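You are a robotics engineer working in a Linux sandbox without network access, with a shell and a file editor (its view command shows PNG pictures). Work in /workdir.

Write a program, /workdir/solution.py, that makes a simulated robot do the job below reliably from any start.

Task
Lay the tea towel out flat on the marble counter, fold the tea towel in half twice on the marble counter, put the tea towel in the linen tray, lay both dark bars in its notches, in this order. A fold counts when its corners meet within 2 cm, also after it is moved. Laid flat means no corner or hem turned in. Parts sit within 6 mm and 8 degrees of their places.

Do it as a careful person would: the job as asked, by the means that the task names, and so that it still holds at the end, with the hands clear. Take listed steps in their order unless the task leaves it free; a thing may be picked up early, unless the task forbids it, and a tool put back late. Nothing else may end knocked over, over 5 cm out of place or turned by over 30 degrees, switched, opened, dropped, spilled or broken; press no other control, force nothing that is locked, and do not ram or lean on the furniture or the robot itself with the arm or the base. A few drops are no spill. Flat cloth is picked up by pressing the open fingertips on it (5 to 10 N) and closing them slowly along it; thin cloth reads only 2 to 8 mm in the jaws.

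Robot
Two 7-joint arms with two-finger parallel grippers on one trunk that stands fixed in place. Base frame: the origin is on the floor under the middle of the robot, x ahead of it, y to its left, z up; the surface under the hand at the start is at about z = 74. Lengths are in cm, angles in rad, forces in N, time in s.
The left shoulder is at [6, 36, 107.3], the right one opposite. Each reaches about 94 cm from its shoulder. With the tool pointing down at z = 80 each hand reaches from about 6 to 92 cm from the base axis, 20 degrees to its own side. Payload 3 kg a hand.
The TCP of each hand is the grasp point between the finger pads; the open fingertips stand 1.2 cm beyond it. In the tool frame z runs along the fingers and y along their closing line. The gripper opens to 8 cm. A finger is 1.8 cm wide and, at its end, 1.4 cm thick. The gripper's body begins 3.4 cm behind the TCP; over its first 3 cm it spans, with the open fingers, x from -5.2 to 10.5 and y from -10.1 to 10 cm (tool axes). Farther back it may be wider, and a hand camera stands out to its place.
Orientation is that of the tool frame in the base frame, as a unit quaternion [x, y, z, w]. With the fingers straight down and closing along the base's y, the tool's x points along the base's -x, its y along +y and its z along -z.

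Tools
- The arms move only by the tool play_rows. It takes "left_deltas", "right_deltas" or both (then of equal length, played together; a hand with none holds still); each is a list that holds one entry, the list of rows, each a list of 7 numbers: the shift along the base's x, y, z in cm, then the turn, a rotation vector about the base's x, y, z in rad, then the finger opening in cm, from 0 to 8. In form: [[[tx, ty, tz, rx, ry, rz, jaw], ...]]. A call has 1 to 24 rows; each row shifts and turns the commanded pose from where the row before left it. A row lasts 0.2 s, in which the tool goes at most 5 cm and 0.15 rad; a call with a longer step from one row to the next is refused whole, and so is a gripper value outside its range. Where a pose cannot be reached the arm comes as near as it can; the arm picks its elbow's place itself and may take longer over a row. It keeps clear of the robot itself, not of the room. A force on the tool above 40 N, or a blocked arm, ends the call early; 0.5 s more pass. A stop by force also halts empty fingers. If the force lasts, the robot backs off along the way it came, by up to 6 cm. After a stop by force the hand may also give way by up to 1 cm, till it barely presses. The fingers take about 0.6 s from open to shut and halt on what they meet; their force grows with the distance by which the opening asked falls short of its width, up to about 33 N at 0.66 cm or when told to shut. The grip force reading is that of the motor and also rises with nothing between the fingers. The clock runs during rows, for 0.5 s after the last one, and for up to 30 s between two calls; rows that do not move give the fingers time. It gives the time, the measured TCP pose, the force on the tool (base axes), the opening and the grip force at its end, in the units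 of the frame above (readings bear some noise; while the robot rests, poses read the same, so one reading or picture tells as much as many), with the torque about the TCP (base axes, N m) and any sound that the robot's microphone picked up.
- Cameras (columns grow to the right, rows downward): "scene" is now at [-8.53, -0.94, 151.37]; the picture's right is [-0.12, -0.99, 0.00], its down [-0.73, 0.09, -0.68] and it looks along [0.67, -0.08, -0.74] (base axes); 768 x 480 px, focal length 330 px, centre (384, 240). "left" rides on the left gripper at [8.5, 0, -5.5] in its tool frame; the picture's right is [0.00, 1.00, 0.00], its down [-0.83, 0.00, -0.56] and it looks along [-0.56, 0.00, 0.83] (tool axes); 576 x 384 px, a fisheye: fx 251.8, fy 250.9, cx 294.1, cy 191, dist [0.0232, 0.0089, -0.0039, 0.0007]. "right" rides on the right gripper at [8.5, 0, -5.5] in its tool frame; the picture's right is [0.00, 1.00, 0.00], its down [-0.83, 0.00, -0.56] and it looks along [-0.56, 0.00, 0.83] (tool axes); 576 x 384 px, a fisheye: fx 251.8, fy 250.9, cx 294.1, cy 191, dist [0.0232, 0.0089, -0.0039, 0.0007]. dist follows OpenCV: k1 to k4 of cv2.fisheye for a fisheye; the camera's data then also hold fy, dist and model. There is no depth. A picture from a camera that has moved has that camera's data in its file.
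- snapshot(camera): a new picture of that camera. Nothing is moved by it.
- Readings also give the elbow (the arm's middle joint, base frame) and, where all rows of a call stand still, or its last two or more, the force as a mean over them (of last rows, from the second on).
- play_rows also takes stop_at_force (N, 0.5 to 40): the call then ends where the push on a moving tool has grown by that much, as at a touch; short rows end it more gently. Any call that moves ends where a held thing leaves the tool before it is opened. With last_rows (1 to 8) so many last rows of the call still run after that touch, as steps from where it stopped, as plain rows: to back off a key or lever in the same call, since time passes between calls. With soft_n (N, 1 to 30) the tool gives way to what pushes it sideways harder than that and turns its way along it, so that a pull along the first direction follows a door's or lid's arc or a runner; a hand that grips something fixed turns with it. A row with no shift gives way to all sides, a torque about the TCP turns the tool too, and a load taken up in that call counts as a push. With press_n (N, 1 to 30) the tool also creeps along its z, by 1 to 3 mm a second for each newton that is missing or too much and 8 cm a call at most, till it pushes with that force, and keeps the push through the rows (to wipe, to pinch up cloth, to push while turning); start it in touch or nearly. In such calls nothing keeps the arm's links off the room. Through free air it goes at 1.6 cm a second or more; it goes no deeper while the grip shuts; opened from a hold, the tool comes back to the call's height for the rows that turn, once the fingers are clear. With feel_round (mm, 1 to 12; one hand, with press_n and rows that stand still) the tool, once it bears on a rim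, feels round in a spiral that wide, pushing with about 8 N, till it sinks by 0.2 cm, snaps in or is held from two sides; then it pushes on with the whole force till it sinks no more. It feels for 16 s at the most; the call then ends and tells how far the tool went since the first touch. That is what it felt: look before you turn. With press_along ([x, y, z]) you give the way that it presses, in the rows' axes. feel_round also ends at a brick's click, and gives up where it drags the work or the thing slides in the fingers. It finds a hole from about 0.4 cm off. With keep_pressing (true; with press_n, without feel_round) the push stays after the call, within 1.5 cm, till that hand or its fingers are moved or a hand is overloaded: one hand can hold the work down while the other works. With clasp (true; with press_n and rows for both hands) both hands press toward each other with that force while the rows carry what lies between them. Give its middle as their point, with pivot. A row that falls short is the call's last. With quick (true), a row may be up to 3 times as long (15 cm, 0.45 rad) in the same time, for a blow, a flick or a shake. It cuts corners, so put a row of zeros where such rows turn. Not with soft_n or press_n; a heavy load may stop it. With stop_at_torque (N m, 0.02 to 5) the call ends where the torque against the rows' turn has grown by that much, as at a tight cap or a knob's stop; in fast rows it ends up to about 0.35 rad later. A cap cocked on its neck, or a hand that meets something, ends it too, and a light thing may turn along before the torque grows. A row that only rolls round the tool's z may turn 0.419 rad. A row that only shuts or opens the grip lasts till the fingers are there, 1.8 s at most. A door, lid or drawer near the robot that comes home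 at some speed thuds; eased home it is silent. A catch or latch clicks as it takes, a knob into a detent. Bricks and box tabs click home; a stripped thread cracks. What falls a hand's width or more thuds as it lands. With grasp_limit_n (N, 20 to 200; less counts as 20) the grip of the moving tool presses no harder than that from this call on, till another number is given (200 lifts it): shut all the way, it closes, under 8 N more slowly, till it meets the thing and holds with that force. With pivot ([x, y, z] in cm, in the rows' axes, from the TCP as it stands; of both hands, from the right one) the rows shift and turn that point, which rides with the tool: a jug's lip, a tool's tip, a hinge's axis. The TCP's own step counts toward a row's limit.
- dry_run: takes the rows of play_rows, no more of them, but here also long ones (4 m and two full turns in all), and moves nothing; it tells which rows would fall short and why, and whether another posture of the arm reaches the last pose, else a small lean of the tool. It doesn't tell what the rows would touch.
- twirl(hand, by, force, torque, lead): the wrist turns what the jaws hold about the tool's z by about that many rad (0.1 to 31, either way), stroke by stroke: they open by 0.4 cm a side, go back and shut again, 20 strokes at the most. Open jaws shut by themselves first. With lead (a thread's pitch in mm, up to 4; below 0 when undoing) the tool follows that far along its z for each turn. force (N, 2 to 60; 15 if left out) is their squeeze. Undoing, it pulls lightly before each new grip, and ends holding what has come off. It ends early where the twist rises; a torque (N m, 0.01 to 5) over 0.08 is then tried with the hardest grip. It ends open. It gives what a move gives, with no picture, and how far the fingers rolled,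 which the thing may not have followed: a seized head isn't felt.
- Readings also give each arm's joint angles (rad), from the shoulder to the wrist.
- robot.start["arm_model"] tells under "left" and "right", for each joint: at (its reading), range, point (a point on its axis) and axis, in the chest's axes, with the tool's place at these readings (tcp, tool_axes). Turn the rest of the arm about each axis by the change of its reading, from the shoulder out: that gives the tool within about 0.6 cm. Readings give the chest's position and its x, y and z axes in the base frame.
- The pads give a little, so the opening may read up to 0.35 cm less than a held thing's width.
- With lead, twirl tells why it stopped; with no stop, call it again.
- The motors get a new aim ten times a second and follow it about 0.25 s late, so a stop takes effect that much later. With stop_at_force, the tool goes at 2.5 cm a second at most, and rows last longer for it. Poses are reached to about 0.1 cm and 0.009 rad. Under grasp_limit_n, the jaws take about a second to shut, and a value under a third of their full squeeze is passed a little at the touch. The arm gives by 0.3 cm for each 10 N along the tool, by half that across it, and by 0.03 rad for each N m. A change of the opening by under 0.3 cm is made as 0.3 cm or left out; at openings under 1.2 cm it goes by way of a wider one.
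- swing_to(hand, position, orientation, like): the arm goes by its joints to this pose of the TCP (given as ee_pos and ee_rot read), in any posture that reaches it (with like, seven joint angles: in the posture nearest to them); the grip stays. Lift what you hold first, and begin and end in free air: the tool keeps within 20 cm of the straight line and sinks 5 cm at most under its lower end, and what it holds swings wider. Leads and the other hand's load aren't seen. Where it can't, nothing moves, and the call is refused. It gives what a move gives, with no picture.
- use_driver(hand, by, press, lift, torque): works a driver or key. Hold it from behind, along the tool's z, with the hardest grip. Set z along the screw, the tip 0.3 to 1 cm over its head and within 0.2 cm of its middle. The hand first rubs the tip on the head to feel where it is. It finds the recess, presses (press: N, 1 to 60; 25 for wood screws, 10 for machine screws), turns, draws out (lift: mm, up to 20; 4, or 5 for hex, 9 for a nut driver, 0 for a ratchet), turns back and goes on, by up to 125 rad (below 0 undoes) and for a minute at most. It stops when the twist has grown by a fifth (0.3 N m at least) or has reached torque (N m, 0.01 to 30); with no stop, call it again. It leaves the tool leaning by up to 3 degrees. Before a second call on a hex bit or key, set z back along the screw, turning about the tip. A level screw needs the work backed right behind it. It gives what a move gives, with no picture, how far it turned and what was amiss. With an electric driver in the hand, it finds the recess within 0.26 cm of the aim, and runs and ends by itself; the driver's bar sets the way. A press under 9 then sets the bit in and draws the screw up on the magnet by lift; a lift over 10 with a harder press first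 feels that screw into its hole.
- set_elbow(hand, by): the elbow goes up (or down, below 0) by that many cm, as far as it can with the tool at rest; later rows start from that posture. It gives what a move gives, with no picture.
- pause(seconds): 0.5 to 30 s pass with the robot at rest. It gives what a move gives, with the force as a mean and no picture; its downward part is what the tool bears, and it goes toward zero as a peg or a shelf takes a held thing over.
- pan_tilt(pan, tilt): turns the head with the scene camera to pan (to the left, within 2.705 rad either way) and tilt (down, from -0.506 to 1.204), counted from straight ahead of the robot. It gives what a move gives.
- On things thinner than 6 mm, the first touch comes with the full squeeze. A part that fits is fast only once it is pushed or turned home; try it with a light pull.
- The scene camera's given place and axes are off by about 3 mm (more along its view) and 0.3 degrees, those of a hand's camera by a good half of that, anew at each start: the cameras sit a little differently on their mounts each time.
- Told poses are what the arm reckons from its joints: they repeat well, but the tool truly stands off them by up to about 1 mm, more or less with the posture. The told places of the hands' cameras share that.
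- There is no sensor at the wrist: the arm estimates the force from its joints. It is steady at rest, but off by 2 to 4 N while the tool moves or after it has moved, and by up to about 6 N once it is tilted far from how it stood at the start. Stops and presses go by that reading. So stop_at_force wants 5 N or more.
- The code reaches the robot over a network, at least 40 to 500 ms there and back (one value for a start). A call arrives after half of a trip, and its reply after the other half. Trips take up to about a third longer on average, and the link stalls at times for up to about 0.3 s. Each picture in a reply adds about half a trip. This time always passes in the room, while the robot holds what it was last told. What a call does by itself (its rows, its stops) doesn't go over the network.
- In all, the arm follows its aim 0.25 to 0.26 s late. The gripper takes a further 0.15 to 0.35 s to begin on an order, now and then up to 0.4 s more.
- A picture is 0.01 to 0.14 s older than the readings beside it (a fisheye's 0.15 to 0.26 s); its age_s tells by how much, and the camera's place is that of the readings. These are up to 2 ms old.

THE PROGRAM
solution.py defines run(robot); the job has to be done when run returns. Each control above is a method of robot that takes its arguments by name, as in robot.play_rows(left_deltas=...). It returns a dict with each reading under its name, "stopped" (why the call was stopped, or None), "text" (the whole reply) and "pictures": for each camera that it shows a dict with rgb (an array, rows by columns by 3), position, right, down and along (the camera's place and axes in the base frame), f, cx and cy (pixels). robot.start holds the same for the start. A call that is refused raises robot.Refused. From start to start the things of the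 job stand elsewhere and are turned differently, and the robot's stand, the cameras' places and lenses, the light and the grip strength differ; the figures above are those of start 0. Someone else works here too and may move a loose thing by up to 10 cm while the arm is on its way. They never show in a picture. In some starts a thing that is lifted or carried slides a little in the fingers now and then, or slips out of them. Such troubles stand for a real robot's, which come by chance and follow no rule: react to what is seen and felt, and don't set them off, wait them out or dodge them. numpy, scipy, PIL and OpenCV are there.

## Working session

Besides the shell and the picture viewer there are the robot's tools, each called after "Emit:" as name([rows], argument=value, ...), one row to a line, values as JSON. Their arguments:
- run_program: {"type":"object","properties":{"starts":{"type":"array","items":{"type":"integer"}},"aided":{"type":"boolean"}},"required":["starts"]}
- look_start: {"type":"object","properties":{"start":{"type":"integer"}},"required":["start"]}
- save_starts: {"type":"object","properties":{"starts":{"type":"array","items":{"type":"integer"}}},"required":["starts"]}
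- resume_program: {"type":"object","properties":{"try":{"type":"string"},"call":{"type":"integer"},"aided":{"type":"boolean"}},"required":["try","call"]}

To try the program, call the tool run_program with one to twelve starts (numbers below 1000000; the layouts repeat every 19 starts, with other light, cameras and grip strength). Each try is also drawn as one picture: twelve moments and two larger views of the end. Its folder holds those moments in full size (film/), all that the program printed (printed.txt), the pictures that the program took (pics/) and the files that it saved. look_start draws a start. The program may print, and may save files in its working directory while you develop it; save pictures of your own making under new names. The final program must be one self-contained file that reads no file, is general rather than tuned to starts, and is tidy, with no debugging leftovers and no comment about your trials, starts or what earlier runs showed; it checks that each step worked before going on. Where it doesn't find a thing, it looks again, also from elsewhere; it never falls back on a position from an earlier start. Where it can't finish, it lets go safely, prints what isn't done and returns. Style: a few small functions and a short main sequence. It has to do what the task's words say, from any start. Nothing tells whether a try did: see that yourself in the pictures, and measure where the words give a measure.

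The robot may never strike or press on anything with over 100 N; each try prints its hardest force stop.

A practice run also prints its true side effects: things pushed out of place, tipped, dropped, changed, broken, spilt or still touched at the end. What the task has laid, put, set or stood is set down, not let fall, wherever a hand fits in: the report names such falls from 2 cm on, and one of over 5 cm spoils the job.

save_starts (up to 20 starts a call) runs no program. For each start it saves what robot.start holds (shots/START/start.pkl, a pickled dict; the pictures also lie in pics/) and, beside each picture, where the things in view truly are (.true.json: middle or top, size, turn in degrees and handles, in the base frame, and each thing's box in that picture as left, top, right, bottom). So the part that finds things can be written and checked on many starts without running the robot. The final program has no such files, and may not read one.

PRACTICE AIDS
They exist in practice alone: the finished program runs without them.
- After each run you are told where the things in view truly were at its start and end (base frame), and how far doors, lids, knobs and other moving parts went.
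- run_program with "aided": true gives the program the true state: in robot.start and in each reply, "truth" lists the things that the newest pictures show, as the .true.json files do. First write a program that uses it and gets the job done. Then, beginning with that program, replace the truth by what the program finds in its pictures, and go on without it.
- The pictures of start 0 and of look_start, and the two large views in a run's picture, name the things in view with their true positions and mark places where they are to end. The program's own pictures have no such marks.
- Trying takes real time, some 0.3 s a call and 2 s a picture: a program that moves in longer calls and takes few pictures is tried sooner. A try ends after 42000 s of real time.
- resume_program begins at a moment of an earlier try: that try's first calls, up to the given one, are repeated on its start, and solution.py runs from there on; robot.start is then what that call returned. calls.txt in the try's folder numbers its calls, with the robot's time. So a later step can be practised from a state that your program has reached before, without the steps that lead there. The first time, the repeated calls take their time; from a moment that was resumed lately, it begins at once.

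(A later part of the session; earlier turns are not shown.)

```bash
cd /workdir; cat src/p5_fold.py src/p6_bars.py
```

```text
# ---------------------------------------------------------------- folding

STRIP, PACK = (LONG, SHORT / 2), (SHORT / 2, LONG / 2)  # width and depth of the towel, folded once and twice


def lay_doubled(arms, site, depth, hang, hands):
    """Lay the towel down as it hangs doubled from the hands, so far below them, with its open side to the robot.

    Its hems come up over the counter's edge, which keeps their corners from turning under.
    hands gives their paths through points (x, z, tilt).
    """
    edge, high = site.front, TOP + hang - 2
    x = min(edge + depth + 3, site.back - 9.5)
    arms.move(step=3, **hands((edge - 4, high + 4.5, 0)))
    arms.rest(1)
    arms.move(step=2.5, **hands((edge - 4, high, 0), (edge + 3, high, 0), (edge + 10, high - 2.5, 10),
                                (x - 6, 81, 25), (x - 3.5, 77.7, 25), (x, 77.6, 25)))


def see_folded(arms, site, size, y, slack, hand="left", x=None, z=TOP + 0.5):
    """A plan of the folded towel and its corners."""
    cloth = view(arms, site, hand, (x or site.front + 12, y), z + 20 + size[0] / 5, z)
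    return cloth, check_size(in_order(outline(cloth), way(0)), *size, slack)


def fold_once(arms, site, sheet):
    """Lift the towel by the middles of its short hems and lay it down doubled; give its corners."""
    edges = {}
    for hand, side in zip(HANDS, (1, -1)):
        at, behind = sheet.at([side * (LONG / 2 - 2.5)] * 2, [0, 4])
        edges[hand] = Edge(at, -side * left_of(unit(behind - at)), np.zeros(2))
    arms.jaw.update(left=4.8, right=4.8)
    arms.move(**{hand: [over(hand, edge, 92)] for hand, edge in edges.items()})
    arms.pinch(4.8, **edges)
    left, right = arms.at("left"), arms.at("right")
    hands = lambda *points: abreast(site.lane, np.linalg.norm(left - right), *points)
    arms.move(step=3, **hands(((left[0] + right[0]) / 2, 94, 0)))
    lay_doubled(arms, site, SHORT / 2, SHORT / 2, hands)
    arms.release(6, *HANDS)
    arms.move(right=[parked(site, "right")])
    return see_folded(arms, site, STRIP, site.lane, (2.5, 1.5))[1]


def slide_to_edge(arms, site, quad, size, y, overhang, **grips):
    """Slide the folded towel till its near side stands out over the counter's edge, the hands so far off its middle.

    The result holds the middles of its near and its far side.
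    """
    goal, depth = np.array([site.front - overhang, y]), sides(quad)[1::2].mean()
    for slack in (0.3, 0.45, 0.6, 0.9):
        far, inward = quad[2:].mean(0), left_of(unit(quad[2] - quad[3]))
        near = far - depth * lengthwise(quad)
        if abs(near[0] - goal[0]) < slack and abs(heading(inward)) < 4:
            return near, far
        arms.stroke(8, 8, **{hand: [pose(near + 11 * inward + aside * left_of(inward), TOUCH, heading(inward)),
                                    pose(goal + (11, aside), TOUCH, 0)] for hand, aside in grips.items()})
        arms.move(right=[parked(site, "right")])
        quad = see_folded(arms, site, size, y, (3, 6), x=site.front + 9)[1]
    raise Trouble("the towel does not slide to the edge")


def scoop_pose(site, y, back, down, width, layers):
    """The pose with the lower fingertip so far back and down from the counter's edge, and the upper one over the cloth.

    The hand lies as flat as the trunk lets it.
    """
    lean = np.clip(3.5 * (site.front - max(back, 1.7) - 18), 25, 65)
    fingers, upward = way(lean - 90), way(lean)
    tip = np.array([site.front - back, TOP - min(down, max(width * upward[1] - 0.5 * layers, 0.3))])
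    x, z = tip - 1.2 * fingers + width / 2 * upward
    return pose((x, y), z, 90, lean)


def clamp(arms, site, y, layers):
    """Scoop the overhanging side up with the right hand's lower finger and grip it by its faces; give the hand's lean."""
    entry = scoop_pose(site, y, 4.5, 4.4, 8, layers)
    arms.move(left=[parked(site, "left")], right=[pose((site.front + 8, y), 94, 90)])
    for gap in (0.6, 0.4, 1.0):
        scoop = np.array([(gap, 4.4, 8), (gap, 3.5, 8), (gap, 2.7, 8), (1.1, 2.3, 7), (1.2, 1.9, 6), (1.5, 1.3, 5),
                          (1.7, 0.5, 4), (1.2, 0.3, 3.4), (0.8, 0.2, 2.8), (0.7, 0, 2), (0.6, -0.1, 1.4)])
        path = [scoop_pose(site, y, *row, layers) for row in scoop]
        arms.jaw["right"] = 8
        arms.move(right=[raised(entry, 82)])
        arms.move(step=2, right=[entry, path[0]])
        if not arms.play({"right": np.c_[np.diff(path, axis=0)[:, :3], np.zeros((len(path) - 1, 3)), scoop[1:, 2]]}):
            arms.grip(0, "right")
            if arms.opening("right") > 0.08 * layers + 0.09:
                return path[0][4]
        arms.jaw["right"] = max(arms.opening("right"), 3)
        arms.shift(right=(-4, 0, 0))
        arms.shift(right=(0, 0, 6))
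    raise Trouble("the grip misses a layer")


def facing(middle, z, turn, span, leans):
    """Poses of the hands with their fingers pointing at each other along a line with the heading turn."""
    return [pose(middle + side * span / 2 * way(turn), z, turn - 90 * side, lean) for side, lean in zip((1, -1), leans)]


def fold_again(arms, site, strip):
    """Lift the strip by both ends of its middle line, turn it and lay it down doubled; give its corners."""
    near, far = slide_to_edge(arms, site, strip, STRIP, site.lane, 3.0, left=14, right=-14)
    lean = clamp(arms, site, near[1], 2)
    crease = Edge(far, way(-90), way(180))
    arms.move(left=[over("left", crease, 100)])
    arms.pinch(CREASE, left=crease)
    left, right = arms.at("left")[:2], arms.at("right")[:2]
    span, y = np.linalg.norm(left - right), site.lane - 6
    paths = lambda *spots: dict(zip(HANDS, zip(*spots)))
    pivot = np.array([max(site.front + 9, 44), y])
    arms.move(step=2.5, **paths(facing((left + right) / 2 + (1, 0), 82, 0, span, (0, lean)),
                                facing((left + right) / 2 + (5, 0), 101, 0, span, (25, 55)),
                                *[facing(pivot, 101, turn, span, (30 + 0.39 * turn, 60 + turn / 18)) for turn in (22, 45, 68, 90)]))
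    hands = lambda *points: paths(*[facing(np.array([x, y]), max(z, 79.7), 90, span, [np.interp(z, (80, 85), (45, 65))] * 2)
                                    for x, z, _ in points])
    lay_doubled(arms, site, LONG / 2 - 1, 20, hands)
    arms.grip(6, *HANDS)
    arms.shift(left=(0, 4, 1), right=(0, -4, 1))
    arms.move(**paths(facing(np.array([arms.at("right")[0] - 4, y]), 92, 90, span + 20, (20, 20))))
    arms.move(right=[parked(site, "right")])
    cloth, quad = see_folded(arms, site, PACK, y, (2.5, 3.5))
    top = fit_pack(cloth, quad)
    log("   pack", R(top.at(LONG / 2, SHORT / 2) - quad[1]), R(top.at(LONG / 2, 0) - quad[0]))
    return quad


# ---------------------------------------------------------------- into the tray

def see_tray(arms, site, looks=0):
    """The tray's pose and the picture that shows it, from other places after many looks."""
    arms.jaw["right"] = 8
    for x, y in np.roll([(11, -86), (11, -78), (11, -94), (20, -86)], -max(looks - 4, 0), 0):
        arms.move(right=[pose((site.front + x, site.left + y), 106, 0)])
        pic = arms.look("right")
        for tray in find_boxes(pic, site, TRAY_BOX):
            return tray, pic
    raise Trouble("the tray does not show")


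def put_in_tray(arms, site, pack):
    """Lift the folded towel by its open end, lower it into the far end of the tray and lay it down toward the robot."""
    y = slide_to_edge(arms, site, pack, PACK, site.lane - 6, OVERHANG, left=0)[0][1] - 1.5
    tray, _ = see_tray(arms, site)
    lean = clamp(arms, site, y, 4)
    arms.move(step=2.5, right=[pose((site.front + x, y), z, 90, tip) for x, z, tip in ((0, 81, lean - 10), (5, 93, 20), (14, 104, 0))])
    at = lambda x, z, lean=0: pose(tray.at + (x - LONG / 4) * way(tray.angle) + (0, -1.5), z, tray.angle + 90, lean)
    arms.move(step=3, right=[at(24, 102)])
    arms.rest(1)
    arms.move(step=2, right=[at(23.5, 96.5), at(21, 94), at(14, 88.5), at(8.5, 82.5), at(5.5, 80.3, 16)])
    arms.feel(10, right=[at(4, 78.4, 20)])
    arms.release(4, "right")


def check_stowed(arms, site):
    """Make sure that the towel lies neatly folded in the tray."""
    tray, _ = see_tray(arms, site)
    cloth, quad = see_folded(arms, site, PACK, tray.at[1], 2.5, "right", tray.at[0] - 2, TOP + 1.5)
    if np.linalg.norm(quad.mean(0) - tray.at) > 3.5 or fit_pack(cloth, quad).misfit > 0.09:
        raise Trouble("the towel does not lie neatly in the tray")


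def stow_towel(arms, site):
    """Spread the towel, fold it twice and put it in the tray, starting over where a step goes wrong."""
    for _ in arms.attempts(TRIES):
        try:
            sheet = spread(arms, site)
            strip = fold_once(arms, site, sheet)
            pack = fold_again(arms, site, strip)
            put_in_tray(arms, site, pack)
            return check_stowed(arms, site)
        except Trouble as trouble:
            print("Starting over with the towel:", trouble)
            put_down(arms, site)
    raise Trouble("the towel is not folded and in the tray, and no bar is laid")


# ---------------------------------------------------------------- the bars

def over_bar(bar, z):
    return pose(bar.at, z, bar.angle)


def take_bar(arms, bar, bottom):
    """Look at a bar again from close by, grip it by its middle and lift it; give where it lay."""
    arms.jaw["right"] = 3.1
    if bottom == TOP:
        arms.move(right=[pose(bar.at + 4 * way(bar.angle - 90), 88, bar.angle - 90)])
        bar = fit_box(arms.look("right"), bar_box(bottom), bar)
        if not bar:
            raise Trouble("the bar is no longer where it was")
    spot = over_bar(bar, bottom + GRIP_HEIGHT)
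    arms.move(right=[raised(spot, 86), raised(spot, max(79.5, spot[2] + 3))])
    if arms.feel(10, right=[spot]) and arms.at("right")[2] > spot[2] + 0.6:
        raise Trouble("something is in the fingers' way")
    arms.grip(0, "right")
    if abs(arms.opening("right") - BAR[1]) > 0.4:
        raise Trouble("the grip missed the bar")
    arms.move(step=2.5, right=[raised(spot, spot[2] + 6)])
    return bar


def seat_bar(arms, line):
    """Lower the held bar into a pair of notches, feeling for them where it comes down on the rim."""
    seated, clear = NOTCH_FLOOR + GRIP_HEIGHT, RIM + GRIP_HEIGHT + 1.2
    wiggle = [[*way(line.angle + 90) * 0.15 * x, 0, 0, 0, 0.02 * turn, 0]
              for x, turn in ((1, 0), (-2, 0), (1, 0), (0, 1), (0, -1), (0, -1), (0, 1))]
    for miss in (0, 0.35, -0.35, 0.7, -0.7, 0):
        spot = over_bar(line._replace(at=line.at + miss * way(line.angle - 90)), clear)
        height = max(clear, arms.at("right")[2])
        arms.move(step=3, right=[arms.here("right", height), raised(spot, height), spot])
        if not arms.feel(6, right=[raised(spot, seated - 0.8)]):
            break
        if arms.at("right")[2] > seated + 0.35:
            arms.press(5, right=wiggle)
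        if arms.at("right")[2] < seated + 0.35:
            return
    raise Trouble("the bar does not find the notches")


def move_bar(arms, bar, bottom, line):
    """Bring a bar into a pair of notches, or else set it back down."""
    try:
        bar = take_bar(arms, bar, bottom)
        seat_bar(arms, line)
    except Trouble as trouble:
        print("Laying a bar again:", trouble)
        if arms.holds("right"):
            with suppress(Trouble):
                arms.move(step=3, right=[arms.here("right", 82), over_bar(bar, 82)])
                arms.feel(6, right=[over_bar(bar, bottom + GRIP_HEIGHT - 0.5)])
    arms.release(3.1, "right")


def fetch_bar(arms, site, pic, tray, line):
    """Bring a bar that lies in no notch toward the given ones: one that fell into the tray, or the nearest loose one."""
    filled = [notches for notches in notch_lines(tray) if bar_lies_in(pic, notches)]
    for bar in find_boxes(pic, site, bar_box(NOTCH_FLOOR)):
        if outside(bar.at, tray, TRAY) < 0 and all(np.linalg.norm(bar.at - notches.at) > 3 for notches in filled):
            return move_bar(arms, bar, NOTCH_FLOOR - 0.3, line)
    loose = [bar for bar in find_boxes(pic, site, bar_box(TOP)) if outside(bar.at, tray, TRAY) > 0
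             and all(abs((bar.at - notches.at) @ way(tray.angle)) > 5 for notches in filled)]
    if not loose:
        raise Trouble("a bar does not show")
    bar, *others = sorted(loose, key=lambda bar: bar.at[0])
    if outside(bar.at, tray, TRAY) < 3.9 or any(outside(bar.at, other, BAR) < 3 for other in others):
        return arms.stroke(5, 0, right=[pose(bar.at + (0, y), TOUCH + BAR[1], bar.angle) for y in (0, 19)])
    return move_bar(arms, bar, TOP, line)


def sits_well(arms, line):
    """Look at a bar in its notches from close by, and shift it if it is off their middle."""
    arms.move(right=[pose(line.at + 3 * way(line.angle - 90), 90, line.angle - 90)])
    shift = bar_shift(arms.look("right"), line)
    if abs(shift) > 1.3:
        shift *= 0.65  # one end has sunk into the tray, which makes the shift look larger
    if abs(shift) > 0.45:
        move_bar(arms, line._replace(at=line.at + shift * way(line.angle)), NOTCH_FLOOR, line)
    return abs(shift) <= 0.45


def lay_bars(arms, site):
    """Lay a bar in each pair of notches, looking after each one."""
    for done in range(ROUNDS):
        tray, pic = see_tray(arms, site, done)
        empty = [line for line in notch_lines(tray) if not bar_lies_in(pic, line)]
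        try:
            if empty:
                fetch_bar(arms, site, pic, tray, empty[0])
            elif all(sits_well(arms, line) for line in notch_lines(tray)):
                return
        except Trouble as trouble:
            print("Looking at the bars again:", trouble)
    raise Trouble("the bars are not both in their notches")


def run(robot):
    arms = Arms(robot)
    try:
        site = survey(arms)
        stow_towel(arms, site)
        lay_bars(arms, site)
        print("The towel lies folded in the tray, under both bars.")
    except Trouble as trouble:
        print("Not done:", trouble)
        with suppress(Trouble):
            arms.release(4, *HANDS)
```

```bash
cd /workdir; cat src/p1_see.py; cat dev/spy.py; cat dev/build.sh
```

```text
# ---------------------------------------------------------------- seeing

def project(pic, points):
    """Pixel columns and rows of base-frame points."""
    d = points - np.asarray(pic["position"])
    x, y, z = d @ pic["right"], d @ pic["down"], d @ pic["along"]
    r = np.maximum(np.hypot(x, y), 1e-9)
    t = np.arctan2(r, z)
    if "dist" in pic:
        t = t * (1 + sum(k * t ** (2 * i + 2) for i, k in enumerate(pic["dist"])))
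    else:
        t = np.tan(np.minimum(t, 1.5))
    return pic["cx"] + pic["f"] * t * x / r, pic["cy"] + pic.get("fy", pic["f"]) * t * y / r


def marble_white(rgb):
    """The log colour of the marble: the brightest large part of a picture."""
    rgb = cv2.blur(rgb.astype("f"), (5, 5))[:260].reshape(-1, 3)
    rgb = rgb[rgb.max(1) < 250]
    least = rgb.min(1)
    return np.log(np.median(rgb[least > np.percentile(least, 88)], 0) + 2)


def balanced(pic, white):
    """The picture with its log colours against the marble's."""
    return {**pic, "log": (np.log(cv2.GaussianBlur(pic["rgb"].astype("f"), (0, 0), 0.6) + 2) - white).astype("f")}


def colours(pic, points):
    """Brightness, redness and yellowness at a grid of points, and which of them are in view."""
    u, v = project(pic, points)
    r, g, b = np.moveaxis(cv2.remap(pic["log"], u.astype("f"), v.astype("f"), cv2.INTER_LINEAR), -1, 0)
    rows, cols = pic["log"].shape[:2]
    seen = (u > 1) & (u < cols - 2) & (v > 1) & (v < rows - 2)
    if "dist" in pic:
        seen &= (np.hypot(u - pic["cx"], v - pic["cy"]) < 280) & (v < 325)
    return g, r - g, g - b, seen


class Plan:
    """A picture laid out on a level plane, with rows along x and columns along y."""

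    def __init__(self, pic, low, high, z=TOP + 0.1, res=5):
        self.low, self.res = np.array(low, float), res
        self.x, self.y = np.meshgrid(*[np.arange(a, b, 1 / res) for a, b in zip(low, high)], indexing="ij")
        points = np.stack([self.x, self.y, np.full_like(self.x, z)], -1)
        self.light, self.red, self.yellow, self.seen = colours(pic, points)

    def at(self, image, points):
        return ndimage.map_coordinates(image, ((points - self.low) * self.res).T, order=1, mode="nearest")

    def points(self, mask):
        return np.stack([self.x[mask], self.y[mask]], -1)

    def grown(self, mask, width):
        n = int(width * self.res) | 1
        return cv2.dilate(mask.astype("u1"), cv2.getStructuringElement(cv2.MORPH_ELLIPSE, (n, n))) > 0

    def opened(self, mask, width):
        return self.grown(~self.grown(~mask, width), width)

    def closed(self, mask, width):
        return ~self.opened(~mask, width)


def largest(mask):
    labels, count = ndimage.label(mask)
    return labels == 1 + np.argmax(np.bincount(labels.ravel(), minlength=2)[1:]) if count else mask


class Cloth(Plan):
    """A plan of the towel: tone runs from 0 (no cloth) to 1 (red check), mask is its outline."""

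    def __init__(self, pic, counter, z=TOP + 0.1):
        super().__init__(pic, (counter.front - 10, counter.left - 110), (counter.front + 50, counter.left + 6), z)
        beside = (self.x < counter.front + 0.3) | (self.y > counter.left - 0.3)
        checks = self.opened((self.red > 0.55) & (self.yellow < 0.25) & self.seen & ~beside, 0.5)
        near = self.grown(largest(self.grown(checks, 5)), 4.5)
        tint = self.red + 0.8 * self.yellow
        marble = (self.seen & ~near & ~beside & (np.abs(tint) < 0.15) & (self.light > -1.2)).astype("f")
        spread = lambda image: cv2.GaussianBlur(image, (0, 0), 4 * self.res)
        tint = tint - spread(tint * marble) / (spread(marble) + 1e-4)
        self.tone = (np.log1p(np.clip(tint, 0, 1) / 0.1) / np.log1p(10)).astype("f")
        dull = self.light + self.red < np.where(beside, -0.5, -1.0)
        other = ((self.yellow > np.where(beside, 0.14, 0.2)) | dull) & (self.red < 0.7)
        self.tone[~self.seen | ~near | self.opened(other, 0.3)] = 0
        body = self.opened((self.tone > 0.36) & (self.red > self.yellow) & ~beside, 0.5)
        self.mask = ndimage.binary_fill_holes(largest(self.opened(self.closed(body, 2.4), 1.0)))


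def check_pattern(p, q, reds, firsts=(1.32, 1.615)):
    """The tone at p along the long hem and q along the short hem from a corner.

    reds tells for both hems whether the first stripe across them is a red one.
    """
    a, b = [0.5 + (0.5 - red) * np.tanh(2.7 * np.sin(np.pi * (np.maximum(s, 0.5) - first) / STRIPE))
            for s, red, first in zip((p, q), reds, firsts)]
    inside = (1 + np.tanh(p / 0.2)) * (1 + np.tanh(q / 0.2)) / 4
    return inside * np.minimum(0.22 + 0.3 * (a + b) + 0.4 * a * b, 1)


def corner_weight(p, q):
    """How much each spot round a corner counts: most of all the bare marble next to it."""
    edge = np.minimum(p, q)
    weight = (edge > -2) * (np.maximum(p, q) < 5.2) * np.exp(-(p * p + q * q) / 25) * np.where(edge < -0.3, 2, 1)
    return weight / weight.sum()


Corner = namedtuple("Corner", "at long short misfit")


def fit_corner(cloth, at, long, short, reds):
    """Refine a corner's place and the directions of its hems against the check pattern."""
    p, q = np.mgrid[-1.9:5.2:0.25, -1.9:5.2:0.25].reshape(2, -1)
    model, weight = check_pattern(p, q, reds), corner_weight(p, q)
    spots = lambda s: s[:2] + np.outer(p, s[2:4]) + np.outer(q, s[4:])

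    def residual(s):
        error = cloth.at(cloth.tone, spots(s)) - model
        stretch = [np.hypot(*s[2:4]) - 1, np.hypot(*s[4:]) - 1, 0.15 * s[2:4] @ s[4:]]
        return np.r_[np.sqrt(weight) * (error - np.clip(weight @ error, -0.1, 0.1)), 0.3 * np.array(stretch)]

    s = least_squares(residual, np.r_[at, long, short], x_scale=[1, 1, .2, .2, .2, .2], max_nfev=25).x
    unseen = weight @ (1 - cloth.at(cloth.seen.astype("f"), spots(s)))
    return Corner(s[:2], unit(s[2:4]), unit(s[4:]), np.linalg.norm(residual(s)) + 0.3 * unseen)


def find_corners(cloth, limit):
    """The towel's corners that lie open on the marble, the clearest first."""
    offsets = np.moveaxis(np.mgrid[-7:7.01:2 / cloth.res, -7:7.01:2 / cloth.res], 0, -1)
    small = cv2.GaussianBlur(cloth.tone, (0, 0), 1)[::2, ::2]
    blur = lambda image, kernel: cv2.filter2D(image, -1, kernel.astype("f"), borderType=cv2.BORDER_CONSTANT)
    hems = [np.array([way(a), way(a + span)]) for a in range(0, 360, 10) for span in (78, 98)]
    fits = []
    for reds in product((0, 1), repeat=2):
        errors = []
        for hem in hems:
            p, q = np.moveaxis(offsets @ np.linalg.inv(hem), -1, 0)
            model, weight = check_pattern(p, q, reds, (1.47, 1.47)), corner_weight(p, q)
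            errors.append(blur(small ** 2, weight) - 2 * blur(small, weight * model) + (weight * model ** 2).sum())
        error, best = np.min(errors, 0), np.argmin(errors, 0)
        dips = np.argwhere((error == ndimage.minimum_filter(error, 5)) & (error < 0.035))
        for dip in sorted(dips, key=lambda d: error[tuple(d)])[:4]:
            at, (u, v) = cloth.low + dip * 2 / cloth.res, hems[best[tuple(dip)]]
            fits += [fit_corner(cloth, at, u, v, reds), fit_corner(cloth, at, v, u, reds[::-1])]
    corners = []
    for fit in sorted(fits, key=lambda c: c.misfit):
        if fit.misfit < limit and all(np.linalg.norm(fit.at - c.at) > 4 for c in corners):
            corners.append(fit)
    return corners


def lies_on_top(cloth, corner):
    """Whether the checks run on unbroken along a corner's long hem, as they do where no other layer covers it."""
    def follow(reds):
        shape, misfits = np.r_[corner.at, corner.long, corner.short, np.zeros(4)], []
        for reach in range(6, 19, 3):
            p, q = np.mgrid[0.3:reach:0.3, 0.3:5:0.3].reshape(2, -1)
            model, basis = check_pattern(p, q, reds), np.c_[p ** 0, p, q, p * p / 100, p * q / 100]

            def residual(s):
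                error = cloth.at(cloth.tone, basis @ s.reshape(5, 2)) - model
                stretch = np.array([np.hypot(*s[2:4]), np.hypot(*s[4:6])]) - 1
                return np.r_[(error - error.mean()) / np.sqrt(p.size), 0.3 * stretch, 0.02 * s[6:]]

            shape = least_squares(residual, shape, x_scale=[1, 1, .1, .1, .2, .2, 1, 1, 1, 1], max_nfev=15).x
            misfits.append(np.linalg.norm(residual(shape)))
        return misfits

    return min(map(follow, product((0, 1), repeat=2)))[-1] < 0.115


def tip_of(cloth, outward):
    """The point of the towel that stands out farthest in a direction, and the area of its last 5 cm."""
    points = cloth.points(cloth.opened(cloth.mask, 2))
    depth = (points @ outward).max() - points @ outward
    band = points[np.abs(depth - 2) < 1]
    aside = np.abs((band - points[depth.argmin()]) @ left_of(outward))
    return band[aside < aside.min() + 6].mean(0) + 2 * outward, (depth < 5).sum() / cloth.res ** 2


def outline(cloth):
    """The towel's corners, from straight lines along its four sides."""
    body = cloth.closed(cloth.mask, 6)
    rim = cloth.points(body & cloth.grown(~body, 0.6))
    box, lines = cv2.boxPoints(cv2.minAreaRect(rim.astype("f"))), []
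    for a, b in zip(box, np.roll(box, -1, 0)):
        along, across = ((rim - (a + b) / 2) @ v for v in (unit(b - a), left_of(unit(b - a))))
        side = rim[(np.abs(along) < np.linalg.norm(b - a) / 2 - 2) & (np.abs(across) < 3.5)]
        if len(side) < 20:
            raise Trouble("the towel is out of shape")
        u, v, x, y = cv2.fitLine(side.astype("f"), cv2.DIST_L1, 0, 0.01, 0.001).ravel()
        lines.append([-v, u, v * x - u * y])
    meets = np.cross(lines, np.roll(lines, 1, 0)).astype(float)
    return meets[:, :2] / meets[:, 2:]


def in_order(quad, ahead):
    """A quadrangle's near left, near right, far right and far left corner, as seen looking along ahead."""
    ways = np.array([way(heading(ahead) + turn) for turn in (135, -135, -45, 45)])
    return quad[np.argmax(ways @ np.array([unit(corner - quad.mean(0)) for corner in quad]).T, 1)]


def sides(quad):
    return np.linalg.norm(quad - np.roll(quad, -1, 0), axis=1)


def check_size(quad, length, width, slack):
    if (np.abs(sides(quad) - [length, width] * 2).reshape(2, 2) > slack).any():
        raise Trouble("the towel is out of shape")
    return quad


Sheet = namedtuple("Sheet", "at misfit flaw")


def whole_pattern(p, q, reds):
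    """The tone at p along the towel's length and q along its width from its middle."""
    a, b = [0.5 + (0.5 - red) * np.tanh(2.7 * np.sin(np.pi * s / STRIPE)) for s, red in zip((p, q), reds)]
    inside = (1 + np.tanh((LONG / 2 - np.abs(p)) / 0.2)) * (1 + np.tanh((SHORT / 2 - np.abs(q)) / 0.2)) / 4
    return inside * np.minimum(0.22 + 0.3 * (a + b) + 0.4 * a * b, 1)


def fit_checks(cloth, guess, p, q, front=0.0, back=np.inf):
    """Bend a grid of the towel's check pattern on to the cloth that lies between two values of x.

    The guess holds the place of the towel's middle and the ways of p and q.
    The result gives the places of the pattern's points, and the mean and the worst misfit.
    """
    terms = lambda p, q: np.polynomial.legendre.legvander2d(np.divide(p, LONG / 2), np.divide(q, SHORT / 2), (6, 5))
    basis, orders = terms(p, q).reshape(p.size, -1), np.add.outer(range(7), range(6)).ravel()

    def refine(shape, model, order, blur):
        tone = cv2.GaussianBlur(cloth.tone, (0, 0), blur * cloth.res)
        slopes, stiffness = np.gradient(tone, 1 / cloth.res), np.tile(np.where(orders > order, 1e6, 1 + orders ** 2 / 4), 2)
        for _ in range(12):
            spots = basis @ shape
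            on_top = spots[:, 0] > front
            error = (ndimage.gaussian_filter(model, blur / 0.4).ravel() - cloth.at(tone, spots)) * on_top
            slope = np.hstack([basis * (cloth.at(s, spots) * on_top)[:, None] for s in slopes])
            shape = shape + np.linalg.solve(slope.T @ slope + np.diag(stiffness), slope.T @ error).reshape(2, -1).T
        return error.std(), shape, model, (error * (spots[:, 0] < back)).reshape(p.shape)

    start = np.linalg.lstsq(basis, np.c_[np.ones(p.size), p.ravel(), q.ravel()] @ guess, rcond=None)[0]
    fit = min((refine(start, whole_pattern(p, q, reds), 2, 0.5) for reds in product((0, 1), repeat=2)), key=lambda f: f[0])
    for order, blur in ((4, 0.5), (11, 0.2)):
        fit = refine(fit[1], fit[2], order, blur)
    misfit, shape, _, error = fit
    return Sheet(lambda p, q: (terms(p, q) @ shape).squeeze(), misfit, np.sqrt(ndimage.gaussian_filter(error ** 2, 1.5).max()))


def fit_sheet(cloth, site):
    """The pattern of the spread towel, with p to the left and q to the back; a far hem with no room may be uneven."""
    near_left, near_right, far_right, far_left = check_size(in_order(outline(cloth), way(0)), LONG, SHORT, 7)
    back, room = unit(far_left + far_right - near_left - near_right), site.back - site.front - SHORT + 1.5
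    guess = [(far_left + far_right - SHORT * back) / 2, (far_left - far_right) / LONG, back]
    return fit_checks(cloth, guess, *np.mgrid[-23.2:23.3:0.4, -18.2:18.3:0.4], site.front + 0.6, site.back + 2 * room)


def lengthwise(quad):
    """The way from a quadrangle's near side to its far one."""
    return unit(quad[2:].sum(0) - quad[:2].sum(0))


def fit_pack(cloth, quad):
    """The pattern of the twice folded towel's top layer, with p and q toward its near right corner."""
    ways = -np.array([lengthwise(quad), left_of(lengthwise(quad))])
    return fit_checks(cloth, [quad.mean(0) - (LONG / 4, SHORT / 4) @ ways, *ways], *np.mgrid[2:21.7:0.4, 2:16.5:0.4])


def sheet_corners(sheet, inset=0.0):
    """The near left, near right, far right and far left corner, or the points so far inside of both hems."""
    return sheet.at(np.array([1, -1, -1, 1]) * (LONG / 2 - inset), np.array([-1, -1, 1, 1]) * (SHORT / 2 - inset))


def unevenness(sheet):
    """The worst sign of a crease, a turned-in corner or a turned-in hem: below 1 on a towel that lies flat."""
    quad = sheet_corners(sheet)
    tips = 6 * np.sqrt(2) - np.linalg.norm(quad - sheet_corners(sheet, 6), axis=1)
    return max(sheet.flaw / 0.26, tips.max() / 0.85, np.max([LONG, SHORT] * 2 - sides(quad)) / 1.0)


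# ---- dev wrapper
import builtins, os, sys, traceback, json
START = int(os.getcwd().split("start")[-1]) if "start" in os.getcwd() else 0
def log(*a):
    with open("log.txt", "a") as f: builtins.print(*a, file=f)
def print(*a):
    log("**", *a)
R = lambda v, n=1: str(np.round(np.asarray(v, float), n).tolist()).replace(", ", ",")
class Spy:
    def __init__(s, robot): s.r = robot; s.start = robot.start; s.Refused = robot.Refused; s.n = 0; s.seen = {}; s.truth = robot.start.get("truth")
    def __getattr__(s, name):
        def f(**k):
            r = getattr(s.r, name)(**k); s.n += 1
            who = ">".join(fr.name for fr in traceback.extract_stack()[:-1] if fr.filename == f.__code__.co_filename and fr.name not in ("run", "_run", "play", "trial", "stow_towel", "g", "pinch_corners", "<listcomp>", "<dictcomp>", "<module>"))
            line = f"{s.n} [{r.get('t', 0):.0f}] {who}"
            if name == "snapshot": line += " " + k["camera"]
            else:
                for h in HANDS:
                    if h + "_deltas" in k: line += f" {h[0].upper()}{R(r[h + '_ee_pos'])} F{np.round(r[h + '_force']).astype(int).tolist()} o{r[h + '_opening']}".replace(", ", ",")
                if r.get("stopped"): line += " STOP " + r["stopped"][:70]
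                short = [x for x in r.get("text", "").split("\n") if " short" in x or "reach" in x]
                if short: line += " SHORT " + " ".join(short)[:400]
            s.truth = r.get("truth") or s.truth
            new = {}
            for t in r.get("truth") or []:
                if t["name"] == "tea towel": new["T"] = f"{t['own_corners']} {t['lies_open']} {t['top_z']}".replace(", ", ",")
                if t["name"] == "linen tray" and "centre" in t: new["Y"] = R(t["centre"] + [t["yaw"]])
                if t["name"] == "dark bar": new["B"] = (new.get("B", "") + " " + R(t["centre"] + [t["yaw"], t["tilt"]])).strip()
            for key, v in new.items():
                if v != s.seen.get(key): line += f"\n      {key} " + v
                s.seen[key] = v
            log(line)
            return r
        return f
_find = find_corners
def find_corners(cloth, limit=0.2):
    cs = _find(cloth, 0.14)
    log("   corners", [(np.round(c.at, 1).tolist(), round(heading(c.long)), round(heading(c.short)), round(float(c.misfit), 3)) for c in cs[:6]])
    return [c for c in cs if c.misfit < limit]
def spied(name, show, only=lambda caller: True):
    inner = globals()[name]
    def g(*a, **k):
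        r = inner(*a, **k)
        if only(sys._getframe(1).f_code.co_name): log("   " + name, show(r, *a))
        return r
    globals()[name] = g
P = lambda p: p and R(np.r_[p.at, p.angle], 2)
spied("in_order", lambda q, *a: f"{R(q)} sides {R(sides(q))}")
spied("find_boxes", lambda r, pic, c, box: f"{box.size} {box.bottom} " + " ".join(map(P, r)))
spied("fit_box", lambda r, *a: P(r), lambda caller: caller != "find_boxes")
spied("bar_shift", lambda r, *a: r and round(r, 2))
spied("lies_on_top", lambda r, *a: r)
spied("survey", lambda r, *a: R(r))
spied("fit_sheet", lambda r, *a: f"U {unevenness(r):.2f} std {r.misfit:.3f} flaw {r.flaw:.2f} tips {R(8.49 - np.linalg.norm(sheet_corners(r) - sheet_corners(r, 6), axis=1))} sides {R(sides(sheet_corners(r)))} quad {R(sheet_corners(r))}")
_run = globals().get("run")
def run(robot):
    try: (globals().get("trial") or _run)(Spy(robot))
    except Exception:
        log("** " + traceback.format_exc()[-400:].replace("\n", " "))
spied("fit_pack", lambda r, *a: f"std {r.misfit:.3f} flaw {r.flaw:.2f}")
#!/bin/bash
# build.sh [experiment]  -> solution.py ; "final" leaves the wrapper out
cd /workdir
if [ "$1" = final ]; then cat src/p*.py > solution.py; else cat src/p*.py dev/spy.py ${1:+dev/$1.py} > solution.py; fi
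python -m py_compile solution.py && wc -l solution.py
```

```bash
cd /workdir; cat dev/qq.py; cat dev/rawv.py; cat dev/tv.py; ls keep/062_start181/pics | tail; grep -n "Q \|T \[" runs/062_start181/log.txt | tail -22 | cut -c1-250
```

```text
import sys,re,glob,numpy as np
f=lambda v:'('+','.join(f'{x:+.1f}' for x in v)+')'
for run in sys.argv[1:]:
  for d in sorted(glob.glob(f'runs/{int(run):03d}_start*')):
    print(d[5:]); T=None; ref=None
    for l in open(d+'/log.txt'):
        if l[0].isdigit(): n=l.split()[0]; o=re.findall(r' L\S+ F\S+ o(\S+)',l) or o if 'o' in dir() else ''
        if l.startswith('      T'): T=np.array(eval(l.split()[1]))
        if l.startswith('**'): print('    ',l.strip()[:100])
        if l.startswith('Q strip'):
            i=np.argsort(T[:,1]); lo,up=sorted(i[:2],key=lambda k:T[k,2]),sorted(i[2:],key=lambda k:-T[k,2]); ref=np.r_[T[lo,:2].mean(0),74]; order=list(i[:2])+list(i[2:])
            print('   ',n,'strip',f(T[i[0]]-T[i[1]]),f(T[i[2]]-T[i[3]]),'len %.1f'%(T[i[2:],1].mean()-ref[1]),o)
        elif l.startswith('Q ') and ref is not None:
            D=T[:,None]-T
            print('   ',n,l.split()[1],f"{np.linalg.norm(D[...,:2],axis=2).max():.1f}/{np.linalg.norm(D,axis=2).max():.1f}",'low',*[f(T[k]-ref) for k in order[:2]],'up',*[f(T[k]-ref) for k in order[2:]],o)
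import sys;sys.path.insert(0,'/workdir/dev')
from tools import *
# rawv.py cols scale spec... : raw pictures
k=float(sys.argv[2]); ims=[]
for spec in sys.argv[3:]:
    c=load(picpath(spec)); im=c['rgb'][...,::-1].copy(); T=true_corners(spec)
    if T is not None:
        for i,p in enumerate(proj(c,T)): cv2.circle(im,tuple(int(v) for v in p),2,[(255,0,0),(0,160,0),(0,0,0),(255,0,255)][i],-1)
    if 'dist' not in c and T is not None:
        u,v=proj(c,T.mean(0)+(8,8,0)).astype(int); im=cv2.resize(im[max(v-96,0):v+96,max(u-144,0):u+144],None,fx=2,fy=2,interpolation=cv2.INTER_CUBIC)
    im=cv2.resize(im,None,fx=k,fy=k,interpolation=cv2.INTER_AREA); cv2.putText(im,spec,(4,14),0,.5,(0,200,0),2); ims.append(im)
cv2.imwrite('/workdir/v/a.png',grid(ims,int(sys.argv[1])))
import sys;sys.path.insert(0,'/workdir/dev')
from tools import *
# tv.py cols scale spec...  : plan views of the towel's place
ims=[]
for spec in sys.argv[3:]:
    s=int(spec.split('.')[1]); F,cy=layout(s); c=load(picpath(spec)); lane=np.clip(cy+16.5,8,21)
    im=top(c,F-7,F+43,lane-32,lane+32,float(sys.argv[2])); im=np.clip(im.astype('f')*200/np.percentile(im,80),0,255).astype('u1')
    cv2.putText(im,spec,(4,14),0,.5,(0,200,0),2); ims.append(im)
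cv2.imwrite('/workdir/v/a.png',grid(ims,int(sys.argv[1])))
090_left.json
090_left.png
097_left.json
097_left.png
103_left.json
103_left.png
109_left.json
109_left.png
113_left.json
113_left.png
120:      T [[42.8,31.6,73.8],[50.3,-3.5,74.3],[50.0,-4.7,74.1],[43.4,31.6,73.8]] 0.44 82.4
122:      T [[49.2,41.2,74.2],[50.2,-3.3,74.3],[49.9,-4.6,74.1],[49.6,40.9,74.1]] 0.5 78.0
123:Q strip
125:      T [[44.6,5.9,74.1],[50.1,-3.1,74.3],[49.8,-4.3,74.1],[44.1,5.5,74.3]] 0.31 84.1
127:      T [[49.5,-4.2,74.9],[49.9,-3.7,74.2],[49.8,-4.4,74.1],[49.5,-4.1,75.3]] 0.26 77.9
129:      T [[49.5,-4.2,75.0],[49.8,-3.7,74.2],[49.8,-4.4,74.1],[49.5,-4.1,75.3]] 0.26 77.9
130:Q v2
132:      T [[42.9,30.9,73.8],[49.9,-3.4,74.3],[49.8,-4.4,74.1],[43.3,31.0,73.7]] 0.44 82.4
134:      T [[49.3,40.8,74.3],[49.9,-3.4,74.3],[49.8,-4.4,74.1],[49.8,40.8,74.1]] 0.5 78.3
135:Q strip
137:      T [[43.2,4.0,73.9],[49.8,-3.1,74.3],[49.7,-4.1,74.1],[42.9,5.4,74.3]] 0.32 81.4
139:      T [[49.5,-4.2,74.9],[49.8,-3.4,74.2],[49.7,-4.1,74.1],[49.6,-3.6,75.4]] 0.25 78.0
141:Q v3
143:      T [[43.0,31.3,74.0],[49.8,-3.2,74.3],[49.7,-4.1,74.1],[43.6,31.4,73.8]] 0.43 82.5
145:      T [[49.4,40.8,74.2],[49.9,-3.2,74.3],[49.9,-4.1,74.1],[50.0,40.7,74.1]] 0.5 78.2
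146:Q strip
148:      T [[42.9,4.5,74.1],[49.9,-3.2,74.3],[49.9,-4.1,74.1],[42.9,6.2,74.3]] 0.32 82.2
150:      T [[49.5,-4.4,75.1],[49.9,-3.6,74.2],[49.9,-4.2,74.1],[49.5,-3.7,75.3]] 0.26 78.1
152:      T [[49.6,-4.5,75.1],[49.9,-3.6,74.2],[49.9,-4.2,74.1],[49.5,-3.7,75.3]] 0.26 78.1
153:Q v0
155:      T [[49.6,-4.5,75.0],[49.9,-3.6,74.2],[49.9,-4.2,74.1],[49.5,-3.7,75.3]] 0.26 75.9
159:Q end
```

```bash
cd /workdir; sed -n 1,200p old/src_055/p5_fold.py
```

```text
# ---------------------------------------------------------------- folding

def fold_once(arms, site, sheet):
    """Lift the towel by the middles of its short hems and lay it down doubled, with the open edge to the robot.

    Its hems come up over the counter's edge, which keeps their corners from turning under.
    """
    edges = {}
    for hand, side in zip(HANDS, (1, -1)):
        at, behind = sheet.at([side * (LONG / 2 - 2.5)] * 2, [0, 4])
        edges[hand] = Edge(at, -side * left_of(unit(behind - at)), np.zeros(2))
    arms.jaw.update(left=4.8, right=4.8)
    arms.move(**{hand: [over(hand, edge, 92)] for hand, edge in edges.items()})
    arms.pinch(4.8, **edges)
    left, right = arms.at("left"), arms.at("right")
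    span, edge, x = np.linalg.norm(left - right), site.front, fold_line(site)
    arms.move(step=3, **abreast(site.lane, span, ((left[0] + right[0]) / 2, 94), (edge - 4, 94)))
    arms.rest(1)
    arms.move(step=2.5, **abreast(site.lane, span, (edge - 4, 89.5), (edge + 3, 89.5), (x - 11, 87, -10), (x - 6, 81, -25),
                                  (x - 3.5, 77.9, -25), (x, 77.8, -25)))
    arms.release(6, *HANDS)


def fold_line(site):
    """The x at which the first fold is laid down."""
    return max(site.front, NEAREST) + 21


def slant(sheet):
    """Whether the far hem lies to the left (1) or to the right (-1) of the near one."""
    near_left, near_right, far_right, far_left = sheet_corners(sheet)
    return 1 if np.linalg.norm(near_right - far_left) > np.linalg.norm(near_left - far_right) else -1


def see_strip(arms, site):
    arms.move(right=[parked(site, "right")])
    cloth = view(arms, site, "left", (fold_line(site) - 7, site.lane), 103, TOP + 0.4)
    return check_size(in_order(outline(cloth), way(0)), LONG + 0.3, SHORT / 2, (1.6, 0.8))


def fold_end(arms, strip, side):
    """Fold the strip's left (1) or right (-1) end on to the other and pat it down, if the pinch catches both layers."""
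    across = left_of(unit(strip[1] - strip[0]))
    start, end = [near + 8.5 * unit(far - near) for near, far in (strip[[0, 3]], strip[[1, 2]])][::side]
    along, end = unit(end - start), end - 0.5 * across
    at = lambda point, onward, z: pose(point + onward * along, z, heading(across))
    arms.pinch(5.3, left=Edge(start, across, along, 3.5))
    depth = (arms.at("left")[:2] - start) @ along
    arms.move(step=2.5, left=[at(start, depth + 3, 80)])
    if not 0.23 < arms.opening("left") < 1.2:
        arms.move(step=2, left=[at(start, depth, 76.6)])
        arms.release(7, "left")
        return False
    arms.move(step=2.5, left=[at(start, depth + 9, 87), at(start, depth + 20, 91), at(end, -depth - 11, 87),
                              at(end, -depth - 4, 81), at(end, -0.35 - depth, 76.6)])
    arms.release(7, "left")
    corners = at(end - 6.5 * across, -2, TOUCH)
    arms.stroke(6, 0, left=(corners, corners))
    return True


def fold_again(arms, site, side):
    """Fold the strip, from the given side if its layers can be caught there, and tell from which side it was."""
    for side in (side, side, -side, side):
        if fold_end(arms, see_strip(arms, site), side):
            return side
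    raise Trouble("the pinch catches one layer only")


# ---------------------------------------------------------------- into the tray

def see_tray(arms, site, looks=0):
    """The tray's pose and the picture that shows it, from other places after many looks."""
    arms.jaw["right"] = 8
    for x, y in np.roll([(11, -86), (11, -78), (11, -94), (20, -86)], -max(looks - 4, 0), 0):
        arms.move(right=[pose((site.front + x, site.left + y), 106, 0)])
        pic = arms.look("right")
        for tray in find_boxes(pic, site, TRAY_BOX):
            return tray, pic
    raise Trouble("the tray does not show")


def see_pack(arms, site, hand, at, inward, z=TOP + 0.9):
    """A plan of the twice folded towel and its corners, as seen looking inward from its short open end."""
    cloth = view(arms, site, hand, at, z + 24, z)
    return cloth, check_size(in_order(outline(cloth), inward), SHORT / 2, LONG / 2, (2.5, 5))


def check_folded(arms, site, side):
    """Make sure that the top layer covers the others evenly, and give the folded towel's corners."""
    cloth, quad = see_pack(arms, site, "left", (fold_line(site) - 9, site.lane - 13 * side), way(90 * side))
    top = fit_pack(cloth, quad, side)
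    log("   pack", R(top.at(LONG / 2, SHORT / 2) - quad[int(side < 0)]), R(top.at(LONG / 2, 0) - quad[int(side > 0)]))
    return quad


def slide_to_edge(arms, site, quad):
    """Turn and slide the folded towel till its short open end stands out over the counter's edge; give that end's y."""
    goal, length = np.array([site.front - OVERHANG, site.lane - 9]), sides(quad)[1::2].mean()
    for _ in range(4):
        inward = lengthwise(quad)
        end, turn = quad[2:].mean(0) - length * inward, heading(inward) / 2
        if abs(end[0] - goal[0]) < 0.5 and abs(turn) < 2.5:
            return end[1]
        arms.stroke(8, 8, left=[pose(end + 11 * inward, TOUCH, turn), pose(end + 11 * inward, TOUCH, -turn),
                                pose(goal + 11 * way(0), TOUCH, -turn)])
        _, quad = see_pack(arms, site, "left", goal + 13 * way(0), way(0))
    raise Trouble("the towel does not slide to the edge")


def scoop_pose(site, y, back, down, width, farthest):
    """The pose with the lower fingertip so far back and down from the counter's edge, and the upper one over its top.

    The hand lies as flat as the trunk lets it when that fingertip is farthest back.
    """
    lean = np.clip(3.5 * (site.front - farthest - 18), 25, 65)
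    fingers, upward = way(lean - 90), way(lean)
    tip = np.array([site.front - back, TOP - min(down, max(width * upward[1] - 2.1, 0.3))])
    x, z = tip - 1.2 * fingers + width / 2 * upward
    return pose((x, y), z, 90, lean)


def take_end(arms, site, y):
    """Scoop the overhanging end up with the lower finger, grip it by its faces and lift the towel."""
    scoop = np.array([(1.2, 4.4, 8), (1.3, 3.4, 7), (1.6, 2.3, 6), (1.9, 1.3, 5), (1.9, 0.5, 4),
                      (1.2, 0.3, 3.4), (0.6, 0.2, 2.8), (0.6, 0, 2), (0.6, -0.1, 1.4)])
    entry, path = scoop_pose(site, y, 4.5, 4.4, 8, 4.5), [scoop_pose(site, y, *row, 1.9) for row in scoop]
    spot = lambda x, z, lean: pose((site.front + x, y), z, 90, lean)
    arms.jaw["right"] = 8
    arms.move(left=[parked(site, "left")] * 2, right=[spot(8, 94, 0), raised(entry, 82)])
    arms.move(step=2, right=[entry, path[0]])
    arms.play({"right": np.c_[np.diff(path, axis=0)[:, :3], np.zeros((8, 3)), scoop[1:, 2]]})
    arms.grip(0, "right")
    if arms.opening("right") < 0.34:
        arms.grip(4, "right")
        arms.move(step=2, right=[raised(entry, 82)])
        raise Trouble("the grip missed a layer")
    arms.move(step=2.5, right=[spot(0, 81, path[0][4] - 10), spot(5, 93, 20), spot(14, 104, 0)])


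def lay_in_tray(arms, tray):
    """Lower the hanging towel into the far end of the tray and lay it down toward the robot."""
    at = lambda x, z, lean=0: pose(tray.at + (x - LONG / 4) * way(tray.angle), z, tray.angle + 90, lean)
    arms.move(step=3, right=[at(23, 102)])
    arms.rest(1)
    LEAN = 20 * (START % 2)
    arms.move(step=2, right=[at(22.5, 96.5), at(20, 94), at(13, 88.5), at(7.5, 82.5), at(4.5, 80.3, LEAN * 0.8)])
    arms.feel(10, right=[at(3, 78.4, LEAN)])
    arms.release(4, "right")


def check_stowed(arms, site, side):
    """Make sure that the towel lies neatly folded in the tray."""
    tray, _ = see_tray(arms, site)
    cloth, quad = see_pack(arms, site, "right", tray.at - (2, 0), way(tray.angle), TOP + 1.7)
    if np.linalg.norm(quad.mean(0) - tray.at) > 3.5 or fit_pack(cloth, quad, side).misfit > 0.09:
        raise Trouble("the towel does not lie neatly in the tray")


def stow_towel(arms, site):
    """Spread the towel, fold it twice and put it in the tray, starting over where a step goes wrong."""
    for _ in arms.attempts(TRIES):
        try:
            sheet = spread(arms, site)
            fold_once(arms, site, sheet)
            side = fold_again(arms, site, slant(sheet))
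            y = slide_to_edge(arms, site, check_folded(arms, site, side))
            tray, _ = see_tray(arms, site)
            take_end(arms, site, y + 1.5 * side)
            lay_in_tray(arms, tray)
            return check_stowed(arms, site, side)
        except Trouble as trouble:
            print("Starting over with the towel:", trouble)
            put_down(arms, site)
    raise Trouble("the towel is not folded and in the tray, and no bar is laid")
```

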